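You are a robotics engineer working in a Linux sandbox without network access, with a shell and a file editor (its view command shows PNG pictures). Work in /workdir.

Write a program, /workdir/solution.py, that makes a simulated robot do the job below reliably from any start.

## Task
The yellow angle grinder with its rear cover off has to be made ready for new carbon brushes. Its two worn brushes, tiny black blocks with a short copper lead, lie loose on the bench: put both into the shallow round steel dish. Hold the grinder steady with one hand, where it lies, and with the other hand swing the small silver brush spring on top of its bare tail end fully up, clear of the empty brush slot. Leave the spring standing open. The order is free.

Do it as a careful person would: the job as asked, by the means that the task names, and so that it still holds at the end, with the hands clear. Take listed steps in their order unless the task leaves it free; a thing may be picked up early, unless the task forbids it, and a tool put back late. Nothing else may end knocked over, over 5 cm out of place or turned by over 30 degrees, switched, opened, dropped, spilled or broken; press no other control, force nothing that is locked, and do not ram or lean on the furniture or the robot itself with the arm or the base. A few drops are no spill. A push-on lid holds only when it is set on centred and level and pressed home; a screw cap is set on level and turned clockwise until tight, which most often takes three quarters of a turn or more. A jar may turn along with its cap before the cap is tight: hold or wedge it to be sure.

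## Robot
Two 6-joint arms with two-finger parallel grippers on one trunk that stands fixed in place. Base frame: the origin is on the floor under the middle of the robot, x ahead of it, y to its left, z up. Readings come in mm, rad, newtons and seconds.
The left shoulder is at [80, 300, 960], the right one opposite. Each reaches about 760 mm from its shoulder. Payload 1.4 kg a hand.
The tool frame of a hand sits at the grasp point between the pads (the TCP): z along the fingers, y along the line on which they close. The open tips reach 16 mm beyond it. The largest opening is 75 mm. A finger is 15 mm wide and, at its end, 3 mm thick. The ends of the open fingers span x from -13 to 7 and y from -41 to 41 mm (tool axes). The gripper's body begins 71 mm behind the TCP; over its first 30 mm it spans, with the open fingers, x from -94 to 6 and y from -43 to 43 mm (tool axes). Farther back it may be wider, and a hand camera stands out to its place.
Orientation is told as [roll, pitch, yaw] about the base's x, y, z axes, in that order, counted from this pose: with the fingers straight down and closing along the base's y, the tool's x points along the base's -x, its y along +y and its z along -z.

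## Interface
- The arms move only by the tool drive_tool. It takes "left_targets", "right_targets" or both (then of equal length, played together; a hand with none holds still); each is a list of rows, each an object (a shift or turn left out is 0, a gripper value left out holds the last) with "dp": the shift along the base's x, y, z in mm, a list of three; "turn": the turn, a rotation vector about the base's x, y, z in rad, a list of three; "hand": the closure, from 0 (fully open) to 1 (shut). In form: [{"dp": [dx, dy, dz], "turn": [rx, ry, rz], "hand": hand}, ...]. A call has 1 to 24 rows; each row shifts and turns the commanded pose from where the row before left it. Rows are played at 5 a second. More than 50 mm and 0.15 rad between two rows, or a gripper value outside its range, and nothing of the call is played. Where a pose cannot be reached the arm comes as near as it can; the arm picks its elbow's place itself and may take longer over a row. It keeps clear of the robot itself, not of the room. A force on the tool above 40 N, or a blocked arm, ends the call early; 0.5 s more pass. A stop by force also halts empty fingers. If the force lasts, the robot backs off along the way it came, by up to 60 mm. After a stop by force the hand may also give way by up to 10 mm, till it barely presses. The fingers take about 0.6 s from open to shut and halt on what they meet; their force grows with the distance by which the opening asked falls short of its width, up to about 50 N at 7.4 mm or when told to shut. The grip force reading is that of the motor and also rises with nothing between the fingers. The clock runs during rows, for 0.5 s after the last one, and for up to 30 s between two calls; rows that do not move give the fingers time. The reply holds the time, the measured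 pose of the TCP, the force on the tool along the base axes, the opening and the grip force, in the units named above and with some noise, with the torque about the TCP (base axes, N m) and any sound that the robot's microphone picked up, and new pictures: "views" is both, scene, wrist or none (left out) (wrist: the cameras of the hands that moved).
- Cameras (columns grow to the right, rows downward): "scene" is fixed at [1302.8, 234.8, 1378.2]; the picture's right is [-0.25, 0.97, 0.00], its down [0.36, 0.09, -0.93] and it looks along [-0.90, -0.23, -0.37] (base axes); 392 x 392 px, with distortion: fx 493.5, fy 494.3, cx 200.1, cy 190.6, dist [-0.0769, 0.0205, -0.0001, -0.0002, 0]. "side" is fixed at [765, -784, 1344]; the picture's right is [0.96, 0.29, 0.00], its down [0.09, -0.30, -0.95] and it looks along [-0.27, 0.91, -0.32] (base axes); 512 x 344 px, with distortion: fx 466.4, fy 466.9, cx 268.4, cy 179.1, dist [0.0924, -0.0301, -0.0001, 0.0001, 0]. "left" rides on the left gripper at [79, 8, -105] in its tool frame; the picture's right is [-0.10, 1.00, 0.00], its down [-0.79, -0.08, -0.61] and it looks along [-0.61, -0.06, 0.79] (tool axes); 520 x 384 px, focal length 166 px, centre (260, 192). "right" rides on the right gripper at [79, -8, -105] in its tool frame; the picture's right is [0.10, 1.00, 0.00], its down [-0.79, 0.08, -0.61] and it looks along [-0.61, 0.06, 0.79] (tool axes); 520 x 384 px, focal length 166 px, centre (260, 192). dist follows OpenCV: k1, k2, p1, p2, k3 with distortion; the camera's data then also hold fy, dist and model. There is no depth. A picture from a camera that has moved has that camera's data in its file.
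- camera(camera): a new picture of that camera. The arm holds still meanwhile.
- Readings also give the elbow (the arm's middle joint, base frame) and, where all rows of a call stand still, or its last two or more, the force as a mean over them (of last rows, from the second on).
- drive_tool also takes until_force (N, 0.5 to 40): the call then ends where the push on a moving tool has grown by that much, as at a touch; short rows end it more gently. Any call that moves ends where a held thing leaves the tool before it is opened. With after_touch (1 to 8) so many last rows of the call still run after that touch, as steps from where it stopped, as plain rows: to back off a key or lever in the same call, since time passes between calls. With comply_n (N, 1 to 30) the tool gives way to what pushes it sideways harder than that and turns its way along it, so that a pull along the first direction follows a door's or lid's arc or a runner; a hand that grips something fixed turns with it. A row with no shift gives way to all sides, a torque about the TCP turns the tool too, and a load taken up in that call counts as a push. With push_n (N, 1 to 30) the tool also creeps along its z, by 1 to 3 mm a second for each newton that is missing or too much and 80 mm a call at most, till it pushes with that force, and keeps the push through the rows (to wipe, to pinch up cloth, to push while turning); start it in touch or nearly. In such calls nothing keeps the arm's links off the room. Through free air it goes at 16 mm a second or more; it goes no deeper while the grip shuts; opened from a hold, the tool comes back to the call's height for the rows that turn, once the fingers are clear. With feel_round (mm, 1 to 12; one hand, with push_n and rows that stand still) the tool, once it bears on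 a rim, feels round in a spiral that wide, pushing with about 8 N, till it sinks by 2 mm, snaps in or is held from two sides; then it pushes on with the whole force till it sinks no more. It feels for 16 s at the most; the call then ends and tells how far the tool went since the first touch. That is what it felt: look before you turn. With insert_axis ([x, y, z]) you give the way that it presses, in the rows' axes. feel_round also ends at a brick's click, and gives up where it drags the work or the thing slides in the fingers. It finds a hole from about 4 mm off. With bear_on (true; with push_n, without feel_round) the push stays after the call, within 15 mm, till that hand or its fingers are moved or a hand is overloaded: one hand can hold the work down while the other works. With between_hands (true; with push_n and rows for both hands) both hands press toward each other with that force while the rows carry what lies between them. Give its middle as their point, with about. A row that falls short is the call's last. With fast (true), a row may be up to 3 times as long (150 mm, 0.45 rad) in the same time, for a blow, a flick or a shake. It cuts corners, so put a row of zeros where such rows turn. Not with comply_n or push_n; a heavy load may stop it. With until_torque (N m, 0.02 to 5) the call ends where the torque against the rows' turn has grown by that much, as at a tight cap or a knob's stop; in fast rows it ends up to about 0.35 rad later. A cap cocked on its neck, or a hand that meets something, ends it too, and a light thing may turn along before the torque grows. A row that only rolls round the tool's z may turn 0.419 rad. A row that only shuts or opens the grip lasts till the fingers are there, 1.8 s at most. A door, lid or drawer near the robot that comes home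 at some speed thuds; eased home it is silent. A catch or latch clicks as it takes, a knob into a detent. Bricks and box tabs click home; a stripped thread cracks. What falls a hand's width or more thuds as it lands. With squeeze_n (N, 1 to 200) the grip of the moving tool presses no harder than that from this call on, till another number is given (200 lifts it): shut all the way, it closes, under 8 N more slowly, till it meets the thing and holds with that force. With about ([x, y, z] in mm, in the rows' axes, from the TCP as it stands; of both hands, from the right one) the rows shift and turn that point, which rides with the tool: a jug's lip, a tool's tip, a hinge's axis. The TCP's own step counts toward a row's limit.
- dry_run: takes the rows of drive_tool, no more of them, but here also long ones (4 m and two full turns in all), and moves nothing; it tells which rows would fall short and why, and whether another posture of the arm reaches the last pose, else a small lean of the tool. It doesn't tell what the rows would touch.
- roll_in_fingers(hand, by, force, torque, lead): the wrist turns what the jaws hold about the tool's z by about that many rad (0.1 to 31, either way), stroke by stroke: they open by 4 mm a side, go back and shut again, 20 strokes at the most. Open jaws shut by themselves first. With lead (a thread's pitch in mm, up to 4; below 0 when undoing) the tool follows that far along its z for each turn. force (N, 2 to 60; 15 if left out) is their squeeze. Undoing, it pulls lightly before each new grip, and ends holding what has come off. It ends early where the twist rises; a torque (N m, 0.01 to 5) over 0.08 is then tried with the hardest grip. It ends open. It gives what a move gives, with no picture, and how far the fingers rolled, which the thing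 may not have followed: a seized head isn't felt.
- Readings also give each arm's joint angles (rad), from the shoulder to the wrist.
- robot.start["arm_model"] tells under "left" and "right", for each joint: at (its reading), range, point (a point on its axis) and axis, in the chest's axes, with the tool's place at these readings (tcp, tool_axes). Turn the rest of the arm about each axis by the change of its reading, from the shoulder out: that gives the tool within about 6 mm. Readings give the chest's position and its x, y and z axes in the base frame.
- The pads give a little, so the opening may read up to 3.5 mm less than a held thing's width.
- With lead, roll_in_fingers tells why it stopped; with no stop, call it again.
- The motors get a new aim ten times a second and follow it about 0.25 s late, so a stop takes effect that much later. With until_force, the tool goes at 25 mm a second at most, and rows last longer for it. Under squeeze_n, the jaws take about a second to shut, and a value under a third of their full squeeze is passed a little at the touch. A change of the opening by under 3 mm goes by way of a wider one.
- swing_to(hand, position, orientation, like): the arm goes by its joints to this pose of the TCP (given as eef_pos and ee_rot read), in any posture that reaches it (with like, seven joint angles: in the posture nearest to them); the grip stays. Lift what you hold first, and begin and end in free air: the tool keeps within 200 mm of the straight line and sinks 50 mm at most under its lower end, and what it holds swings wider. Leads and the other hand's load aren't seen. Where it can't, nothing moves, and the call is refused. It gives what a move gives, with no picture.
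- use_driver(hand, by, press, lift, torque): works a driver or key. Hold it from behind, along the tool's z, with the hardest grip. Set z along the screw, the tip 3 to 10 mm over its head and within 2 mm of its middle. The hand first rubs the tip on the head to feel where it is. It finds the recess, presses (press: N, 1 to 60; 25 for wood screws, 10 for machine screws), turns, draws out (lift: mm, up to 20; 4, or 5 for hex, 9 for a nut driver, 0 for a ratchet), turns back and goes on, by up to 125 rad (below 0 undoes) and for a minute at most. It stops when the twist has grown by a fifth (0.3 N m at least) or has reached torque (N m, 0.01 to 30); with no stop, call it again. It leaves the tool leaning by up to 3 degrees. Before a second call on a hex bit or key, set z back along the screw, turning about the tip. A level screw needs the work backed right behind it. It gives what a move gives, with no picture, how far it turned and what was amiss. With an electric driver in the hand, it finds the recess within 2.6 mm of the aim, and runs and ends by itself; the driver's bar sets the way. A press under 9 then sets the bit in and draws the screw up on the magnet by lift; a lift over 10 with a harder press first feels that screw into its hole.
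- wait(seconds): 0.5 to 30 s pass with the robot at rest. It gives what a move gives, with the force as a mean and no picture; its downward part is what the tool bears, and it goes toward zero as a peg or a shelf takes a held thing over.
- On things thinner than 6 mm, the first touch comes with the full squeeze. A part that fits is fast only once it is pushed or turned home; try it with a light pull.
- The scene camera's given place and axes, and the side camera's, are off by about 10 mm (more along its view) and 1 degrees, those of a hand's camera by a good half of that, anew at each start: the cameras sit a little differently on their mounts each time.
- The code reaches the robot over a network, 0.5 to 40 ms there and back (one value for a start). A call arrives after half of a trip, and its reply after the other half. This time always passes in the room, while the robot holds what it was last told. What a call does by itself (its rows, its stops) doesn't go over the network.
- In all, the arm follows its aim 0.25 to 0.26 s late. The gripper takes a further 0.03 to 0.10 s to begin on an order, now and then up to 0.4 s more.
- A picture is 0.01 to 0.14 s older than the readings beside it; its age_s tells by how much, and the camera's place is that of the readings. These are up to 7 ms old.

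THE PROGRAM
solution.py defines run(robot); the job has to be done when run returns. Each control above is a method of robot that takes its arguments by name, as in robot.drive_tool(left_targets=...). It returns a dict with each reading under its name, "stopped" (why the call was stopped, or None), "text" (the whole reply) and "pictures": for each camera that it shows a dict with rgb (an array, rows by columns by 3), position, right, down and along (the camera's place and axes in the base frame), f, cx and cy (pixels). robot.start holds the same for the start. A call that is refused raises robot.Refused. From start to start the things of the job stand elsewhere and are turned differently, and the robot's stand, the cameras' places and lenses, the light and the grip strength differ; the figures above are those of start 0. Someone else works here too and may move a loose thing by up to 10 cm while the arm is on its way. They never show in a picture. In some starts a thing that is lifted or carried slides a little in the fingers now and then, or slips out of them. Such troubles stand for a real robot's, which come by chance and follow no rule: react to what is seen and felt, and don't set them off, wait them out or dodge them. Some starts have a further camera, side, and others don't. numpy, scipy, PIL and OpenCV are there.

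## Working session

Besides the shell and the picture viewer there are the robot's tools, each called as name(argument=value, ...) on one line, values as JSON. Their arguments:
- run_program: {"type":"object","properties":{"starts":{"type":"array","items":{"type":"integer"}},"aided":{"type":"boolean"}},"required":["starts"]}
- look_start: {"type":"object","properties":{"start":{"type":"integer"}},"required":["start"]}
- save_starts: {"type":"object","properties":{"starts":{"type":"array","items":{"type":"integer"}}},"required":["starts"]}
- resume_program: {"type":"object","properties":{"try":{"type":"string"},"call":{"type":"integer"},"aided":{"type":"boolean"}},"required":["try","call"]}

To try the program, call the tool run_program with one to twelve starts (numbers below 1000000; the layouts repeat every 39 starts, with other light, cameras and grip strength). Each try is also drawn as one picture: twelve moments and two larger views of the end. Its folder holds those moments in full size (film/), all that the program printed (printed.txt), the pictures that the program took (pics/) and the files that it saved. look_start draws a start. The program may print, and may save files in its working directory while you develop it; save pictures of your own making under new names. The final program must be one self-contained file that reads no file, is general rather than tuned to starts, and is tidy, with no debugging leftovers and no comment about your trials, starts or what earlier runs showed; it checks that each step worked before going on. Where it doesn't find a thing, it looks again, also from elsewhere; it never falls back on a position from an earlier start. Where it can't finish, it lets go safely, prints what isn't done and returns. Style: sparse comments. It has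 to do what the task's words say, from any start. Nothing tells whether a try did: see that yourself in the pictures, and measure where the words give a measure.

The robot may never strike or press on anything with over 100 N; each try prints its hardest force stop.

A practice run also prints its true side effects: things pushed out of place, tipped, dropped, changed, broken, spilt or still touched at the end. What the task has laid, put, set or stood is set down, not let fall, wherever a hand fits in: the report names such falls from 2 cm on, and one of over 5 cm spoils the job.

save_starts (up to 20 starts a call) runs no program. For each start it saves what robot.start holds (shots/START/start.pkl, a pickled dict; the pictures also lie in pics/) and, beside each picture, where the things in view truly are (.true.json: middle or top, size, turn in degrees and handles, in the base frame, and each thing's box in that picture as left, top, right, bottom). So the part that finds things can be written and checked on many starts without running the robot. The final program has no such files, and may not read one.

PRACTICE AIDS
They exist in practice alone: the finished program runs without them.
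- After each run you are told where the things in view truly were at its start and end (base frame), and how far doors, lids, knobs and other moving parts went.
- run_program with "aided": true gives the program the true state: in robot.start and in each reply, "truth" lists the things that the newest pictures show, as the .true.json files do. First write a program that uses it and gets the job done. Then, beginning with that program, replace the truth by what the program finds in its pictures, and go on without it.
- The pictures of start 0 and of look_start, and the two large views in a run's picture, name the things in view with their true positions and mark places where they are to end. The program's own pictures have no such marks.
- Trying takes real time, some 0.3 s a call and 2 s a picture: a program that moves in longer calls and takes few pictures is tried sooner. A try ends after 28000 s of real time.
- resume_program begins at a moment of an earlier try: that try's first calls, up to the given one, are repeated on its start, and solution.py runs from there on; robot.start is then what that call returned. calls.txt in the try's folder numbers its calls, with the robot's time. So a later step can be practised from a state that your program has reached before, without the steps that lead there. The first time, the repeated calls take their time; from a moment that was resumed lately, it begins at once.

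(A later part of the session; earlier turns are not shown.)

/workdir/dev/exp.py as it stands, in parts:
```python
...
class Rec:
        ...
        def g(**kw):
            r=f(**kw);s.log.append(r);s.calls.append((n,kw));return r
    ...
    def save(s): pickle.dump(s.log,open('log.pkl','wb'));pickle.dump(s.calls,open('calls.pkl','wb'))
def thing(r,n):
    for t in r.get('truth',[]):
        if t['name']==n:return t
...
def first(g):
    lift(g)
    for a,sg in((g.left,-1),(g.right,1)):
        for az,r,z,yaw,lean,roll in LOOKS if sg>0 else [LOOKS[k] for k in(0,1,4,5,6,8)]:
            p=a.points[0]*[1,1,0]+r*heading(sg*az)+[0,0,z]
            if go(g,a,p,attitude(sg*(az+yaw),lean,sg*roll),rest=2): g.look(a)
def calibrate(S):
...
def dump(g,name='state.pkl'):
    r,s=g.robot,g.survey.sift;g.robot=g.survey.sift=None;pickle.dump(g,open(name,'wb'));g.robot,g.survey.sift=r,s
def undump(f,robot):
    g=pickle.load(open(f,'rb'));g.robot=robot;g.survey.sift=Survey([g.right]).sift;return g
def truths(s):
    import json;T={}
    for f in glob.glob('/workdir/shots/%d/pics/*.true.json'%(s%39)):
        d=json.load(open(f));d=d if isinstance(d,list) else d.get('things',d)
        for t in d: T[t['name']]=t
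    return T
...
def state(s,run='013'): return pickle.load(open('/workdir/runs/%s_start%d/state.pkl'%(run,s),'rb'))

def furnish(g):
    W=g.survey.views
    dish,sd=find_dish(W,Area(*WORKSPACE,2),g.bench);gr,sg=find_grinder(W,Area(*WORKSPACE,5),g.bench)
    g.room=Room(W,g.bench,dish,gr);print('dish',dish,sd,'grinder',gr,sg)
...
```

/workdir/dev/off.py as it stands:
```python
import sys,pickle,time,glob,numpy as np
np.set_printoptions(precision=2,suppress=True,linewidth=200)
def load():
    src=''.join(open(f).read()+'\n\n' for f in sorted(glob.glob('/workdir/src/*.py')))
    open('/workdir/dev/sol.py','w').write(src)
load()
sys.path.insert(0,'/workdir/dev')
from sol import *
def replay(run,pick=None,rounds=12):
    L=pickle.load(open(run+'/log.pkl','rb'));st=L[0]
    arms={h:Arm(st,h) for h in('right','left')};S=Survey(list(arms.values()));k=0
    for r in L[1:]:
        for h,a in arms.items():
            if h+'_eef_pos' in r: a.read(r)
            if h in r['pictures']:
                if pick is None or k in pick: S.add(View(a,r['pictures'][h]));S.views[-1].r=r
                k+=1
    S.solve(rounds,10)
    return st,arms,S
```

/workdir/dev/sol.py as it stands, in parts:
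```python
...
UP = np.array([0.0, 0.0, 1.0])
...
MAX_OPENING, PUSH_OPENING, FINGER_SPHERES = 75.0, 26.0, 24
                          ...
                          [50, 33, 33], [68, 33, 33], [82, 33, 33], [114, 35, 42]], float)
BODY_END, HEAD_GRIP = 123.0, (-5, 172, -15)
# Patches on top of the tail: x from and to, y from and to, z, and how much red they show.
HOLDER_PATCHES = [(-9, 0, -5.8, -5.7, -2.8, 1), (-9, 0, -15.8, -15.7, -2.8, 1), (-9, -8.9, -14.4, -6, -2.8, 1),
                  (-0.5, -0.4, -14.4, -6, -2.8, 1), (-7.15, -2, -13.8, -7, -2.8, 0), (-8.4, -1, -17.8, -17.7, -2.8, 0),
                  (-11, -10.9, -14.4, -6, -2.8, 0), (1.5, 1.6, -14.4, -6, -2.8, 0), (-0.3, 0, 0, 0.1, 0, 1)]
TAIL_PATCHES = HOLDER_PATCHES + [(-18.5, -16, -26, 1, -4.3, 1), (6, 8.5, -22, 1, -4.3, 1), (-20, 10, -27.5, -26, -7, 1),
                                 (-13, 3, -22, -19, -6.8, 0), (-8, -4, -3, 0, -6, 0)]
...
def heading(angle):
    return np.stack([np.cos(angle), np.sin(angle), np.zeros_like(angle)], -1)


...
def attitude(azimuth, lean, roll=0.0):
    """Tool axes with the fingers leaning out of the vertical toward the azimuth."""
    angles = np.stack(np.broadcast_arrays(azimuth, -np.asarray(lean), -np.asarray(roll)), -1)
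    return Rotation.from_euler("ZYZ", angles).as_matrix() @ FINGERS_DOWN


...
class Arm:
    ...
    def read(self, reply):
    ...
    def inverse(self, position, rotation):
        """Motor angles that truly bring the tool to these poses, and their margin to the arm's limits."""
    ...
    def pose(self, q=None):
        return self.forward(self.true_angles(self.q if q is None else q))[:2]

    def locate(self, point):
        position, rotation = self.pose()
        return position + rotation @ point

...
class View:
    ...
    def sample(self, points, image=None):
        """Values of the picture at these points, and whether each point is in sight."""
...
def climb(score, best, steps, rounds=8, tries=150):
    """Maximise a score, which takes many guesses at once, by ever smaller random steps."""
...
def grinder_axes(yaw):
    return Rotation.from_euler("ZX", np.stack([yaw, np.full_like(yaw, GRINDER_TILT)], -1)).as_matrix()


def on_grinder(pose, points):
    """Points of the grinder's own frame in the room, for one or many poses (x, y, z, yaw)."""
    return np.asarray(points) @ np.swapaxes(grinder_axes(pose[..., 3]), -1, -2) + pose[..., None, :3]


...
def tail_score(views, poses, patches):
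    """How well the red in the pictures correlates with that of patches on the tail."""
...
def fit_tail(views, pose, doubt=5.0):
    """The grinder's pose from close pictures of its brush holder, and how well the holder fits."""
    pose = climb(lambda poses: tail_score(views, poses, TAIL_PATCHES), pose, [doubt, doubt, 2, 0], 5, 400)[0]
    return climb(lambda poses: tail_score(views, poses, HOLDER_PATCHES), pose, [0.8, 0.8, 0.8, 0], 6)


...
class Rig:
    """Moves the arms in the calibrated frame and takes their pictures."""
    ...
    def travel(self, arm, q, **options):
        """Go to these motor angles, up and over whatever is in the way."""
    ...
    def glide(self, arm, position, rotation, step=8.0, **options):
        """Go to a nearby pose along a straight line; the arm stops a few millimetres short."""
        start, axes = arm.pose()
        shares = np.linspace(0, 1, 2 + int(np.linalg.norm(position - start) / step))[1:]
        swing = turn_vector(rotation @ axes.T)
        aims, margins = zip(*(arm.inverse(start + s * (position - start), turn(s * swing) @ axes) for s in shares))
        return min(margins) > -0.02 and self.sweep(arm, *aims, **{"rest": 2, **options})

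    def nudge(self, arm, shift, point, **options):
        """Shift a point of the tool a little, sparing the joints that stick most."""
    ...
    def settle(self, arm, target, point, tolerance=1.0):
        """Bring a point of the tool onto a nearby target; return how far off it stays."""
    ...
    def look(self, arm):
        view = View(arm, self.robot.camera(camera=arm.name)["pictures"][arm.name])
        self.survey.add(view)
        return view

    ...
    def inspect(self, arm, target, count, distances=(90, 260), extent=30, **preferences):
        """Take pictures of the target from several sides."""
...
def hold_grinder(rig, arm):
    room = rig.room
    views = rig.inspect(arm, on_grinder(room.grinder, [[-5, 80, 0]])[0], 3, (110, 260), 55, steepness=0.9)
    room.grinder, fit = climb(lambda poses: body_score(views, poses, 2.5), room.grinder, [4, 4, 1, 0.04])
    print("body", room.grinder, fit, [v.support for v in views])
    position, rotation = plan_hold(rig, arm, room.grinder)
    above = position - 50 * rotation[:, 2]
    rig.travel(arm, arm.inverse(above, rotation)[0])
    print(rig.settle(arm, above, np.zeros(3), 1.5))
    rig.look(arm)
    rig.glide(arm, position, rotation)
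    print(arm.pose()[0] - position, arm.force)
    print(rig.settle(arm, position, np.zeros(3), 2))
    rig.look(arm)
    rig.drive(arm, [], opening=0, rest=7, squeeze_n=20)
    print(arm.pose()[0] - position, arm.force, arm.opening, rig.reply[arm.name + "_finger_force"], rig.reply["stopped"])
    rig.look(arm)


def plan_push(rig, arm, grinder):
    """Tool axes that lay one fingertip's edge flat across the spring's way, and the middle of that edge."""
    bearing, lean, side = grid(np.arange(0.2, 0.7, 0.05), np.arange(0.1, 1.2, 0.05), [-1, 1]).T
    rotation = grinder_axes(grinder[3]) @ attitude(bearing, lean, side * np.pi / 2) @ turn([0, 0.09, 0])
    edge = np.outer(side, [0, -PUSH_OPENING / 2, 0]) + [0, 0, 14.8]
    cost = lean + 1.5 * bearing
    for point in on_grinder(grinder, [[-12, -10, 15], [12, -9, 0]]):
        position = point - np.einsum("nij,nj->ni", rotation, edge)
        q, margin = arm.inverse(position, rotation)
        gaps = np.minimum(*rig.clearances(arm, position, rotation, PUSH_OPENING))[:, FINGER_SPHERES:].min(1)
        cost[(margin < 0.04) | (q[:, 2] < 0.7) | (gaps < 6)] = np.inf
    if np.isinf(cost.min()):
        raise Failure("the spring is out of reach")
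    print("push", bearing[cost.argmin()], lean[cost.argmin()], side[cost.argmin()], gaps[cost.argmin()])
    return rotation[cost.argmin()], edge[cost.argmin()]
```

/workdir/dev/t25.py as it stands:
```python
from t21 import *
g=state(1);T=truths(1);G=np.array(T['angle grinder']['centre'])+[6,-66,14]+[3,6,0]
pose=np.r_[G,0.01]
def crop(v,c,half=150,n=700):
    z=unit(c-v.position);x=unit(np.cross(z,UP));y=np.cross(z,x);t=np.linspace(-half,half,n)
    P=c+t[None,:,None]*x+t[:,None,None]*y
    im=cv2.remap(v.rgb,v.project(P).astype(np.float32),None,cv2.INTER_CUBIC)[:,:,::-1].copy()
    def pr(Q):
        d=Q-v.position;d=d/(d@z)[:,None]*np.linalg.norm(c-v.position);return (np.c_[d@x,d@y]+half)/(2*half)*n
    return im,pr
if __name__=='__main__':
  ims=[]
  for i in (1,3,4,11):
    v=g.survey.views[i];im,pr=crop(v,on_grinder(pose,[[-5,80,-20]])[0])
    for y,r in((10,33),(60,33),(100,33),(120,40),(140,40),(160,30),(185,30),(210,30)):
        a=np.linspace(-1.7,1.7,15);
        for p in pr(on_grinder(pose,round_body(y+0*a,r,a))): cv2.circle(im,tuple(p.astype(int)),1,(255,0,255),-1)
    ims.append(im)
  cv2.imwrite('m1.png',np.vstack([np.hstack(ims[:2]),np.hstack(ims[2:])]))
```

View /workdir/dev/m1.png

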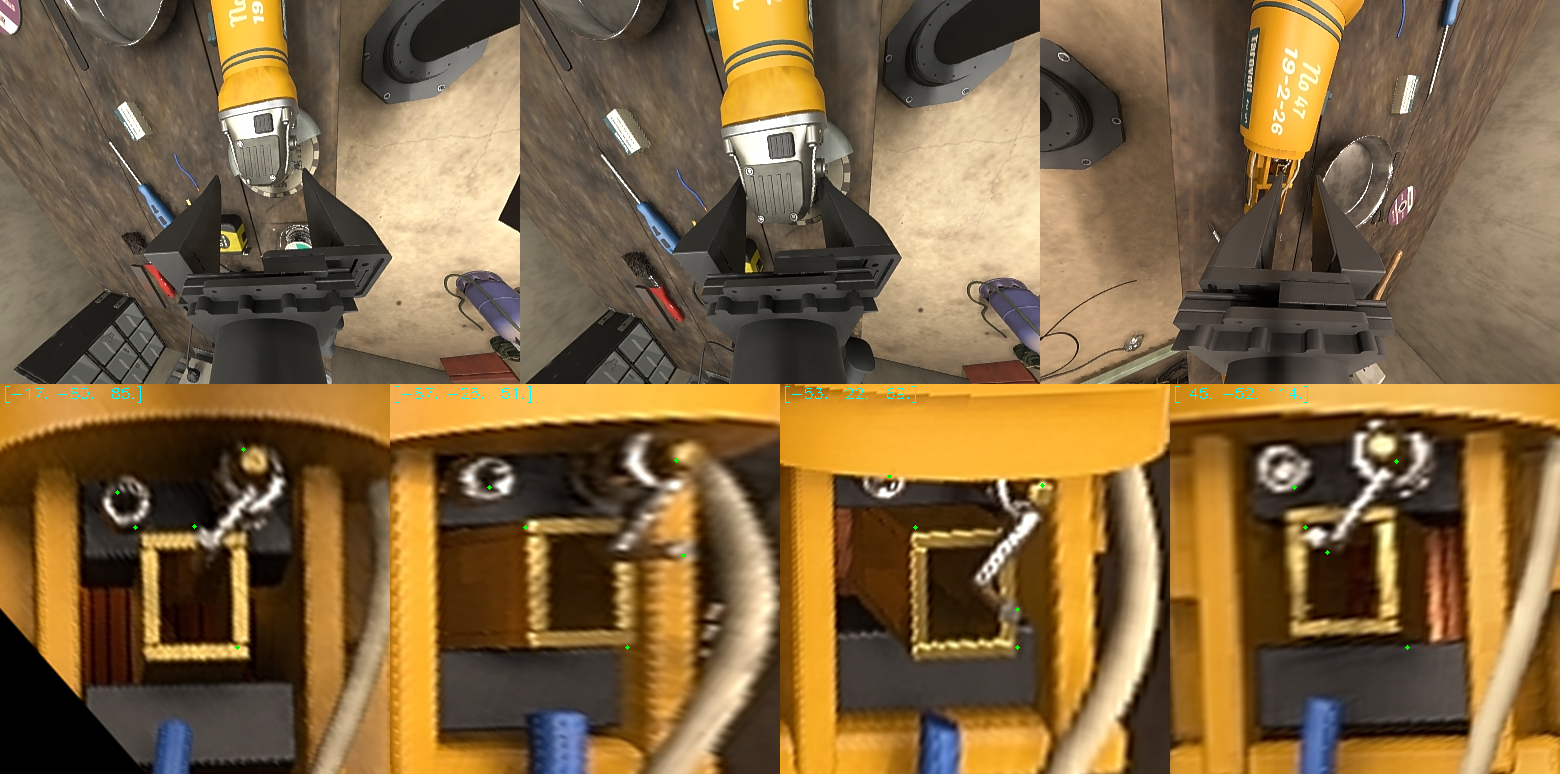

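```bash
cd /workdir && cat >> dev/exp.py <<'E'
def spring(rec):
    for r in rec.log[::-1]:
        t=thing(r,'upper brush spring')
        if t: return t['now']
def local(g,p): return (p-g.room.grinder[:3])@grinder_axes(g.room.grinder[3])
E
cat > solution.py <<'E'
import sys,os;sys.path.insert(0,'/workdir/dev')
from exp import *
def run(robot):
    rec=Rec(robot);g=undump('/workdir/runs/017_start1/state.pkl',rec);a=g.right
    R,edge=plan_push(g,a,g.room.grinder);W=lambda p:on_grinder(g.room.grinder,[p])[0]
    def lag(): p,r=a.pose(a.aim);return (p+r@edge-a.locate(edge))
    def probe(x,y):
        g.settle(a,W([x,y,8]),edge);zs=[]
        for k in range(16):
            e=W([x,y,local(g,a.locate(edge))[2]-1.8])-a.locate(edge);g.nudge(a,e,edge);zs.append(local(g,a.locate(edge))[2])
            if len(zs)>4 and zs[-5]-zs[-1]<.7: break
        print((x,y),np.array(zs).round(1),local(g,a.locate(edge)),'lag',lag(),a.force)
    for x,y in((-12,-10),(-17,-12),(-4,-19),(3,-19),(8,-19)):
        probe(x,y);g.settle(a,W([x,y,8]),edge,2)
    probe(-11,-10);g.look(a)
    for x in np.arange(-9.5,15,1.5):
        p=local(g,a.locate(edge));g.nudge(a,W([x,-10,p[2]])-a.locate(edge),edge);r=rec.camera(camera='side' if 0 else 'right')
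        print(x,local(g,a.locate(edge)),lag(),a.force,spring(rec))
    p=local(g,a.locate(edge));g.settle(a,W([p[0]-4,p[1],12]),edge,2);g.look(a);print(spring(rec))
    rec.save()
E
```

```text
(no output)
```

resume_program(try="017_start1", call=76, aided=true)

```text
start 1: the program ran to its end; ended at 314 s after 186 calls; force stops 0; side effects: grinder is still touched; picture: runs/018_start1/film.png
truly, at the start (base frame, mm): worn carbon brush middle [660.0, -75.0, 927.0], turned 63.0 degrees; steel parts dish middle [665.0, 30.0, 941.0], turned -90.0 degrees; used carbon brush middle [650.0, -126.0, 927.0], turned -90.0 degrees; angle grinder middle [531.0, 132.0, 959.0], turned 0.0 degrees; solder spool middle [509.0, 392.0, 938.0], turned -90.0 degrees; rear cover middle [530.0, -291.0, 950.0], turned 1.0 degrees; worn grinding disc middle [530.0, 248.0, 938.0], turned -90.0 degrees; disc guard middle [540.0, 219.0, 940.0], turned to -0.0 degrees (shut -40.0, open 40.0); spindle lock button middle [520.0, 207.0, 1002.0], slid to -0.0 (shut 0.0, open 4.0); cross-head screwdriver middle [519.0, -113.0, 928.0], turned -66.0 degrees; tape lock slider middle [599.0, 384.0, 937.0], slid to 0.0 (shut 0.0, open 6.0); grinder switch middle [565.0, 121.0, 963.0], slid to -0.0 (shut 0.0, open 12.0); grinder cord middle [629.0, -381.0, 929.0]; tape measure middle [635.0, 381.0, 937.0], turned -87.0 degrees; side handle middle [464.0, 610.0, 941.0], turned 172.0 degrees; soldering gun middle [587.0, 607.0, 936.0], turned -103.0 degrees
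truly, at the end (base frame, mm): worn carbon brush middle [660.0, -75.0, 927.0], turned 63.0 degrees; steel parts dish middle [665.0, 30.0, 941.0], turned -90.0 degrees; used carbon brush middle [650.0, -126.0, 927.0], turned -90.0 degrees; angle grinder middle [533.0, 133.0, 959.0], turned 3.0 degrees; upper brush spring middle [547.0, 62.0, 973.0], turned to 80.0 degrees (shut 0.0, open 80.0); worn grinding disc middle [528.0, 248.0, 938.0], turned -87.0 degrees; spindle lock button middle [519.0, 206.0, 1002.0], slid to -0.0 (shut 0.0, open 4.0); disc guard middle [539.0, 219.0, 940.0], turned to -0.0 degrees (shut -40.0, open 40.0); grinder switch middle [568.0, 122.0, 963.0], slid to -0.0 (shut 0.0, open 12.0); solder spool middle [509.0, 392.0, 938.0], turned -90.0 degrees; tape lock slider middle [599.0, 384.0, 937.0], slid to 0.0 (shut 0.0, open 6.0); blue lead middle [690.0, 266.0, 921.0], turned -76.0 degrees; tape measure middle [635.0, 381.0, 937.0], turned -87.0 degrees; spare switch middle [695.0, 340.0, 927.0], turned -80.0 degrees; cross-head screwdriver middle [519.0, -112.0, 929.0], turned -67.0 degrees; brush box flap middle [750.0, 175.0, 936.0], turned to -0.0 degrees (shut 0.0, open 130.0)
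truly, parts that move: disc guard turns from -40 (shut) to 40 (open) degrees: -0 at the start, -0 to -0 on the way, -0 at the end; spindle lock button slides from 0 (shut) to 4 (open) mm: -0 at the start, -0 to -0 on the way, -0 at the end; tape lock slider slides from 0 (shut) to 6 (open) mm: 0 at the start, 0 to 0 on the way, 0 at the end; grinder switch slides from 0 (shut) to 12 (open) mm: -0 at the start, -0 to -0 on the way, -0 at the end; brush box flap turns from 0 (shut) to 130 (open) degrees: -0 at the start, -0 to -0 on the way, -0 at the end; combination pliers handle turns from 0 (shut) to 32 (open) degrees: 0 at the start, 0 to 0 on the way, 0 at the end; upper brush spring turns from 0 (shut) to 80 (open) degrees: 0 at the start, 0 to 80 on the way, 80 at the end
push 0.2 0.5000000000000001 1.0 57.185582427545796
(-12, -10) [ 5.1  5.1  3.  -0.  -0.2 -0.2 -0.3 -0.3] [-12.06 -10.23  -0.32] lag [-1.26  2.35 -9.58] [4.  0.4 5.2]
(-17, -12) [ 8.3  8.2  8.2  7.7  5.9  3.1  2.2  1.8  0.1 -0.4 -0.6 -0.7 -0.7 -1.1] [-16.78 -11.51  -1.09] lag [-1.52  1.1  -6.85] [3.1 0.8 2.6]
(-4, -19) [8.  8.1 8.  7.8 5.1 5.  4.9 3.2 1.  1.1 1.3 1.  0.1 0.1 0.1 0. ] [ -3.65 -18.46   0.04] lag [ -5.78  -1.5  -12.64] [-4.5 -2.9  0.7]
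(3, -19) [ 7.8  7.8  7.2  6.   4.7  3.7  3.   1.8 -1.2 -1.7 -2.7 -2.4 -2.8 -2.7 -2.7] [  3.54 -18.5   -2.68] lag [ -4.36  -1.61 -13.99] [2.  1.2 2.7]
(8, -19) [ 8.2  5.1  3.2  3.2  2.6 -0.2  0.4  0.4 -1.2 -1.1 -1.3 -1.3 -1.4] [  9.25 -17.93  -1.4 ] lag [ -3.01  -0.29 -11.31] [2.6 2.6 3.2]
(-11, -10) [8.1 8.2 7.7 7.  6.9 7.  3.6 3.4 3.4 3.2 2.4 1.9 0.9 0.9 0.8 0.8] [-10.52 -10.12   0.82] lag [-2.79  0.85 -8.78] [3.3 1.2 3.6]
-9.5 [-10.51 -10.05   0.65] [-2.16  0.93 -8.62] [1.3 0.2 2.4] 0.0
-8.0 [-10.29 -10.     0.79] [-0.67  0.94 -8.77] [2.2 0.3 3.7] 0.0
-6.5 [ -9.94 -10.04   0.39] [ 2.55 -0.35 -8.39] [-2.2 -1.3  1.4] 0.0
-5.0 [ -9.46 -10.23   0.74] [ 5.37 -0.04 -8.7 ] [-1.7  0.3  2.7] 0.0
-3.5 [-5.25 -9.75  0.71] [ 5.48 -0.79 -8.69] [-9.5 -4.2 -0.4] 1.8
-2.0 [-3.49 -9.96  0.79] [ 6.2  -1.12 -8.74] [-1.6 -0.4  1.6] 11.8
-0.5 [ 0.73 -8.94  1.81] [ 4.02 -2.05 -9.91] [-2.  -0.6  2. ] 39.6
1.0 [ 0.91 -9.2   0.91] [ 3.12 -3.24 -9.86] [-4.6 -2.7 -1. ] 40.7
2.5 [ 3.24 -9.95  0.66] [ 1.88 -3.1  -9.59] [-5.1 -2.8 -0.5] 51.7
4.0 [ 3.25 -9.93  0.76] [ 2.4  -3.14 -9.7 ] [-3.1 -1.3  0.8] 51.9
5.5 [ 3.67 -9.92  0.77] [ 3.52 -3.23 -9.73] [-2.9 -1.2  1.2] 53.7
7.0 [  6.05 -10.24   0.47] [ 3.43 -3.06 -9.41] [-0.9  0.2  2.2] 80.0
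8.5 [  6.25 -10.24   0.44] [ 4.91 -2.93 -9.36] [-6.4 -2.3 -0.3] 80.0
10.0 [  6.53 -10.35   0.58] [ 7.2  -2.7  -9.46] [-5.4 -2.4  0.6] 80.0
11.5 [  9.26 -10.25   0.89] [ 7.86 -2.62 -9.72] [-6.8 -2.7  1.3] 80.0
13.0 [ 11.31 -10.05   1.  ] [ 8.35 -2.71 -9.81] [0.9 0.4 3.6] 80.0
14.5 [12.7  -9.71  1.32] [  9.15  -3.07 -10.14] [0.5 0.1 4.5] 80.0
80.0
```

```bash
cd /workdir && cat > solution.py <<'E'
import sys,os;sys.path.insert(0,'/workdir/dev')
from exp import *
def run(robot):
    rec=Rec(robot);g=undump('/workdir/runs/017_start1/state.pkl',rec);a=g.right
    R,edge=plan_push(g,a,g.room.grinder);W=lambda p:on_grinder(g.room.grinder,[p])[0]
    def lag(): p,r=a.pose(a.aim);return (p+r@edge-a.locate(edge))
    for end in(-1,1.5,3,4.5,6):
        P=W([-12,-10,14]);g.glide(a,P-R@edge,R);g.settle(a,P,edge)
        off=lag();g.glide(a,W([-12,-10,-2])-R@edge+[off[0],off[1],-8],R,step=3);print('down',local(g,a.locate(edge)),lag())
        for k in range(30):
            p=local(g,a.locate(edge))
            if p[0]>end:break
            g.nudge(a,W([min(p[0]+2.5,end+1),-10,p[2]])-a.locate(edge),edge)
        rec.camera(camera='right');s0=spring(rec)
        g.nudge(a,W([p[0]-10,p[1],p[2]+12])-a.locate(edge),edge);g.nudge(a,W([p[0]-5,p[1],p[2]+12])-a.locate(edge),edge);rec.wait(seconds=2);rec.camera(camera='right');print(end,k,p,s0,'->',spring(rec),local(g,a.locate(edge)))
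    rec.save()
E
```

```text
(no output)
```

resume_program(try="017_start1", call=76, aided=true)

```text
start 1: the program ran to its end; ended at 336 s after 178 calls; force stops 0; side effects: lower spring was changed; grinder is still touched; picture: runs/019_start1/film.png
truly, at the start (base frame, mm): worn carbon brush middle [660.0, -75.0, 927.0], turned 63.0 degrees; steel parts dish middle [665.0, 30.0, 941.0], turned -90.0 degrees; used carbon brush middle [650.0, -126.0, 927.0], turned -90.0 degrees; angle grinder middle [531.0, 132.0, 959.0], turned 0.0 degrees; solder spool middle [509.0, 392.0, 938.0], turned -90.0 degrees; rear cover middle [530.0, -291.0, 950.0], turned 1.0 degrees; worn grinding disc middle [530.0, 248.0, 938.0], turned -90.0 degrees; disc guard middle [540.0, 219.0, 940.0], turned to -0.0 degrees (shut -40.0, open 40.0); spindle lock button middle [520.0, 207.0, 1002.0], slid to -0.0 (shut 0.0, open 4.0); cross-head screwdriver middle [519.0, -113.0, 928.0], turned -66.0 degrees; tape lock slider middle [599.0, 384.0, 937.0], slid to 0.0 (shut 0.0, open 6.0); grinder switch middle [565.0, 121.0, 963.0], slid to -0.0 (shut 0.0, open 12.0); grinder cord middle [629.0, -381.0, 929.0]; tape measure middle [635.0, 381.0, 937.0], turned -87.0 degrees; side handle middle [464.0, 610.0, 941.0], turned 172.0 degrees; soldering gun middle [587.0, 607.0, 936.0], turned -103.0 degrees
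truly, at the end (base frame, mm): worn carbon brush middle [660.0, -75.0, 927.0], turned 63.0 degrees; steel parts dish middle [665.0, 30.0, 941.0], turned -90.0 degrees; used carbon brush middle [650.0, -126.0, 927.0], turned -90.0 degrees; angle grinder middle [542.0, 133.0, 959.0], turned 10.0 degrees; upper brush spring middle [566.0, 65.0, 973.0], turned to 80.0 degrees (shut 0.0, open 80.0); worn grinding disc middle [521.0, 246.0, 938.0], turned -80.0 degrees; spindle lock button middle [519.0, 204.0, 1002.0], slid to -0.0 (shut 0.0, open 4.0); disc guard middle [536.0, 219.0, 940.0], turned to -0.0 degrees (shut -40.0, open 40.0); grinder switch middle [578.0, 127.0, 963.0], slid to -0.0 (shut 0.0, open 12.0); solder spool middle [509.0, 392.0, 938.0], turned -90.0 degrees; tape lock slider middle [599.0, 384.0, 937.0], slid to 0.0 (shut 0.0, open 6.0); blue lead middle [690.0, 266.0, 921.0], turned -76.0 degrees; tape measure middle [635.0, 381.0, 937.0], turned -87.0 degrees; spare switch middle [695.0, 340.0, 927.0], turned -80.0 degrees; cross-head screwdriver middle [524.0, -111.0, 930.0], turned -67.0 degrees; brush box flap middle [750.0, 175.0, 936.0], turned to -0.0 degrees (shut 0.0, open 130.0)
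truly, parts that move: disc guard turns from -40 (shut) to 40 (open) degrees: -0 at the start, -0 to -0 on the way, -0 at the end; spindle lock button slides from 0 (shut) to 4 (open) mm: -0 at the start, -0 to -0 on the way, -0 at the end; tape lock slider slides from 0 (shut) to 6 (open) mm: 0 at the start, 0 to 0 on the way, 0 at the end; grinder switch slides from 0 (shut) to 12 (open) mm: -0 at the start, -0 to -0 on the way, -0 at the end; upper brush spring turns from 0 (shut) to 80 (open) degrees: 0 at the start, 0 to 80 on the way, 80 at the end; brush box flap turns from 0 (shut) to 130 (open) degrees: -0 at the start, -0 to -0 on the way, -0 at the end
push 0.2 0.5000000000000001 1.0 57.185582427545796
down [-11.2  -10.85   0.48] [ -1.36   0.25 -10.29]
-1 17 [ 8.72 -6.4   3.53] 55.9 -> 57.8 [ 4.82 -7.18 11.57]
down [-11.18  -7.92  -0.87] [-2.26  1.15 -9.39]
1.5 22 [ 1.5  -9.73 -3.81] 57.8 -> 57.8 [  8.58 -12.02  10.2 ]
down [-10.85 -11.37  -1.6 ] [-2.18  1.16 -8.14]
3 20 [ 3.7  -9.42  0.92] 57.8 -> 57.8 [  5.8  -16.75  11.2 ]
down [-11.55 -10.8   -2.05] [-2.97  1.52 -7.79]
4.5 26 [ 6.06 -9.28 -3.7 ] 57.8 -> 57.8 [ 13.3  -16.58   4.2 ]
down [-11.01 -13.31  -9.96] [-0.54 -0.52  0.4 ]
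6 29 [  5.46  -8.87 -11.01] 80.0 -> 80.0 [  5.71 -12.25  -4.34]
```

```bash
cd /workdir/dev; cat > t37.py <<'E'
from t25 import crop
from exp import *
rows=[]
for s in(1,10,13,6):
    g=state(s,'014');T=truths(s);off=g.room.dish-T['steel parts dish']['centre'];off[2]=g.bench-920;row=[]
    for n in('worn','used'):
        c=T[n+' carbon brush']['centre']+off
        for v in g.close[n]:
            im=crop(v,c,18,260)[0];im=(255*(im/255)**.7).astype(np.uint8);cv2.putText(im,str((v.position-c).round()),(3,14),0,.5,(255,255,0),1);row.append(im)
    rows.append(np.hstack(row))
cv2.imwrite('m1.png',np.vstack(rows))
E
sed -i 's/^g=state(1);T=truths(1).*/if __name__=="__main__": &/; s/^pose=np.r_\[G,0.01\]/if __name__=="__main__": &/' t25.py; python t37.py
```

```text
(no output)
```

View /workdir/dev/m1.png

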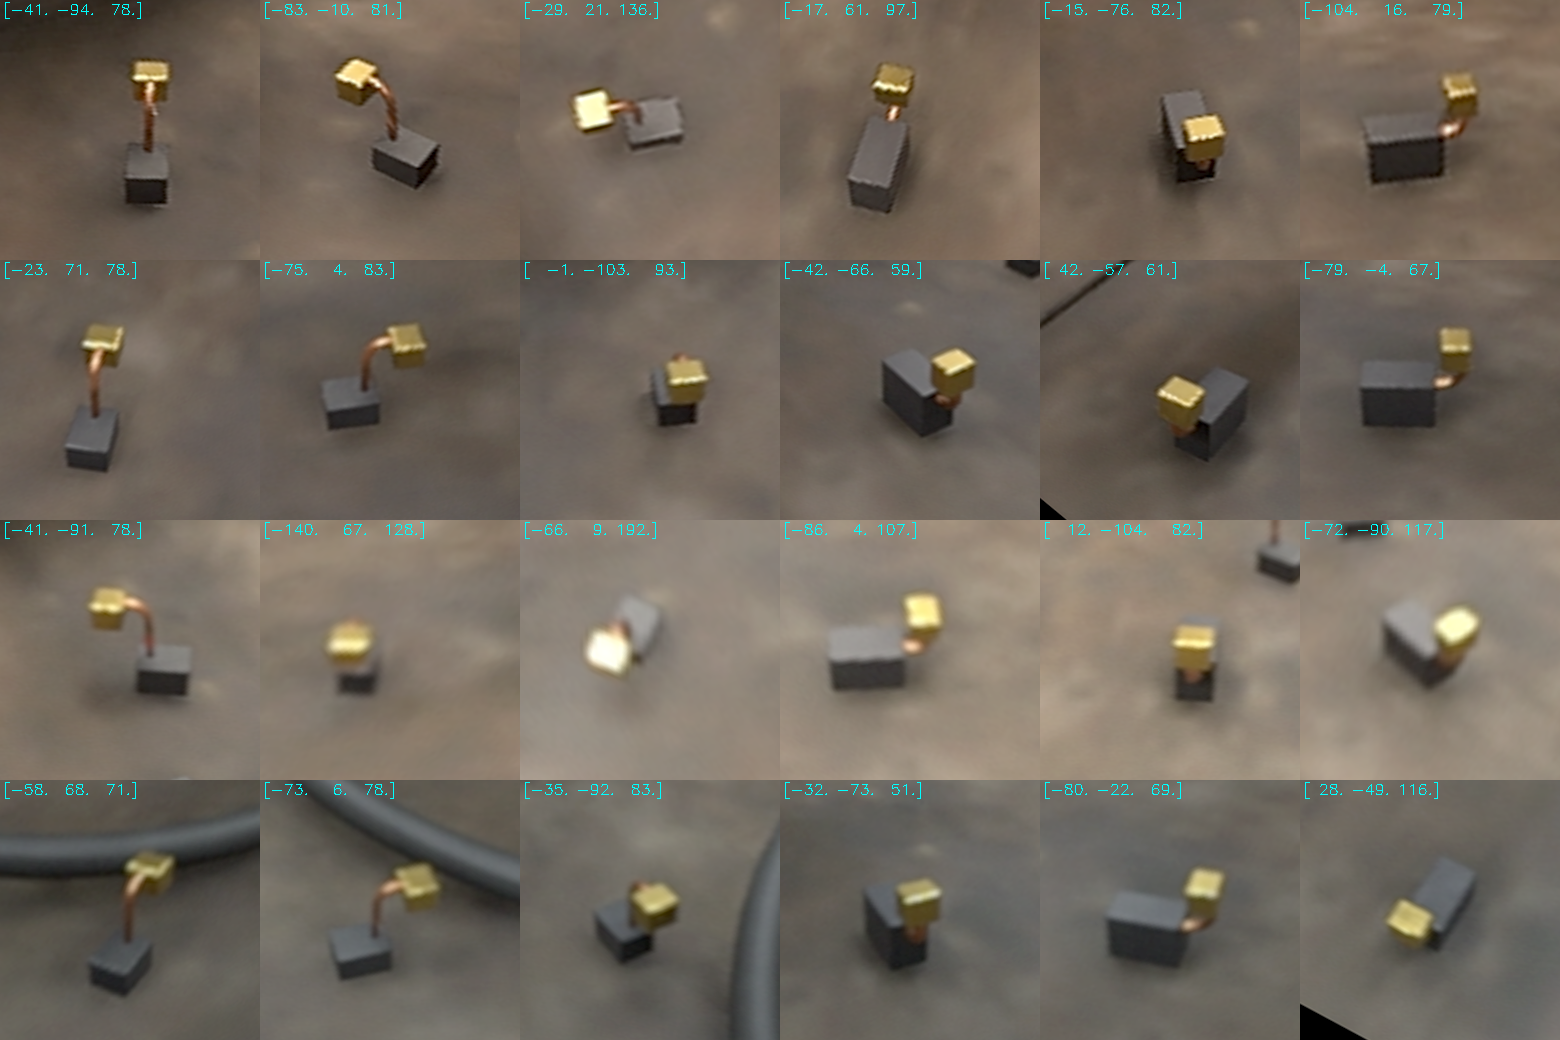

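```bash
cd /workdir && cat >> src/c_find.py <<'E'


def spring_angle(views, pose):
    """How far the spring stands open, by the silver line of its arm, and how clearly that line shows."""
    angles = np.radians(np.arange(-6.0, 87))
    out, across = heading(SPRING_SHUT + angles)[:, None], heading(SPRING_SHUT + angles + np.pi / 2)[:, None]
    line, total = out * np.c_[np.arange(4.5, SPRING_LENGTH, 0.7)] + SPRING_LEVEL * UP, 0
    for view in views:
        own = climb(lambda poses: tail_score([view], poses, HOLDER_PATCHES), pose, [0.7, 0.7, 0, 0], 5, 60)[0]
        (middle, *beside), seen = view.sample(on_grinder(own, np.array([line + k * across for k in (0, -1.6, 1.6)])),
                                              np.log(view.rgb[..., 2] + np.float32(25)))
        total = total + (seen.all(0) * (middle - np.max(beside, 0))).mean(1)
    return angles[total.argmax()], total.max() / len(views)
E
python - <<'E'
p='/workdir/src/a_core.py';s=open(p).read()
s=s.replace("# Patches on top","SPRING_SHUT, SPRING_SWING, SPRING_LENGTH, SPRING_LEVEL = np.radians(-118.5), np.radians(80), 10.1, -0.5\nBODY_TOP, HOLDER_TOP, TAB_TOP = 7.5, -2.8, 3.3\n# Patches on top")
s=s.replace("(-5, 172, -15)","(-5, 182, -15)")
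open(p,'w').write(s)
p='/workdir/src/e_job.py';s=open(p).read()
s=s.replace("""    print("push", bearing""","""    print("push", bearing""")
s+='''

def push_spring(rig, arm, angle, beyond, raised):
    """Sweep a fingertip over the brush holder, against the spring's tab; return whether it got through."""
    room = rig.room
    rotation, edge = plan_push(rig, arm, room.grinder)
    heel = edge + [0, 2.8 * np.sign(edge[1]), 0]

    def at(*point):
        return on_grinder(room.grinder, [point])[0]

    def where(point=edge):
        return (arm.locate(point) - room.grinder[:3]) @ grinder_axes(room.grinder[3])

    def approach(*point, **options):
        rig.glide(arm, at(*point) - rotation @ edge, rotation, **options)

    rig.travel(arm, arm.inverse(at(-10, -24, 22) - rotation @ edge, rotation)[0], opening=PUSH_OPENING)
    view = rig.look(arm)
    old = room.grinder
    room.grinder, fit = climb(lambda poses: tail_score([view], poses, TAIL_PATCHES), room.grinder, [2, 2, 0, 0], 7, 200)
    print("sight", room.grinder - old, fit)
    sight = at(-5, -10, HOLDER_TOP) - view.position

    approach(-4, 18, 20)
    rig.settle(arm, at(-4, 18, 18), edge, 2)
    approach(-4, 18, BODY_TOP - 15, step=4)
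    surprise = where(heel)[2] - BODY_TOP
    print("touch", where(heel), arm.force)
    approach(-4, 18, 28)
    up = grinder_axes(room.grinder[3])[:, 2]
    room.grinder = room.grinder + np.r_[sight * surprise / (sight @ up), 0]

    slant = (edge - heel) @ rotation.T @ up
    level = (HOLDER_TOP + slant + TAB_TOP - 1) / 2 + raised
    start, end = (SPRING_LENGTH * np.cos(SPRING_SHUT + a) for a in (angle, SPRING_SWING))
    approach(start - 4.5, -10, 14)
    approach(start - 4.5, -10, level + 1, step=4)
    print("start", level, rig.settle(arm, at(start - 4.5, -10, level), edge), where())
    farthest, stalled = -np.inf, 0
    for _ in range(60):
        x, y, z = where()
        print(where(), TRUTH())
        if x > end + beyond - 0.5 or stalled > 3:
            break
        ahead = 0 if abs(z - level) > 1.2 else min(2, end + beyond + 0.5 - x)
        farthest, stalled = (x, 0) if x > farthest + 0.4 else (farthest, stalled + (ahead > 0))
        rig.nudge(arm, at(x + ahead, -10, level) - arm.locate(edge), edge)
    approach(x - 1, y, 30)
    return stalled <= 3
'''
open(p,'w').write(s)
E
cat > solution.py <<'E'
import sys,os;sys.path.insert(0,'/workdir/dev')
from exp import *
import sol
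def run(robot):
    rec=Rec(robot)
    def TR():
        rec.camera(camera='right');return spring(rec)
    sol.TRUTH=TR
    g=Rig(rec);first(g);g.bench,sl=calibrate(g.survey);furnish(g);a=g.right
    def tail(n):
        W=g.inspect(a,on_grinder(g.room.grinder,[[-4,-8,0]])[0],n,(60,200),25,bias=np.array([0,-.4,.3]));return W
    g.tail=tail(3);g.room.grinder,sc=fit_tail(g.tail,g.room.grinder);print(g.room.grinder,sc,[v.support for v in g.tail],spring_angle(g.tail,g.room.grinder));G=g.room.grinder
    g.travel(a,a.inverse(G[:3]+[-60,-120,110],attitude(.6,.7))[0])
    hold_grinder(g,g.left);g.room.grinder=G
    print('call',len(rec.log)-1);dump(g)
    push_spring(g,a,0,0,0)
    g.tail2=tail(2);an,c=spring_angle(g.tail2,fit_tail(g.tail2,g.room.grinder,2)[0]);print(np.degrees(an),c,spring(rec))
    rec.save();dump(g,'state2.pkl')
E
python - <<'E'
p='/workdir/src/e_job.py';s=open(p).read()
s=s.replace("        print(where(), TRUTH())\n","        print('%.1f,%.1f,%.1f:%s' % (x, y, z, TRUTH()), end=' ')\n")
s=s.replace("    rig.look(arm)\n    rig.glide","    rig.glide").replace("    rig.look(arm)\n    rig.drive","    rig.drive").replace("""rig.reply["stopped"])\n    rig.look(arm)\n""","""rig.reply["stopped"])\n""")
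open(p,'w').write(s)
E
```

```text
(no output)
```

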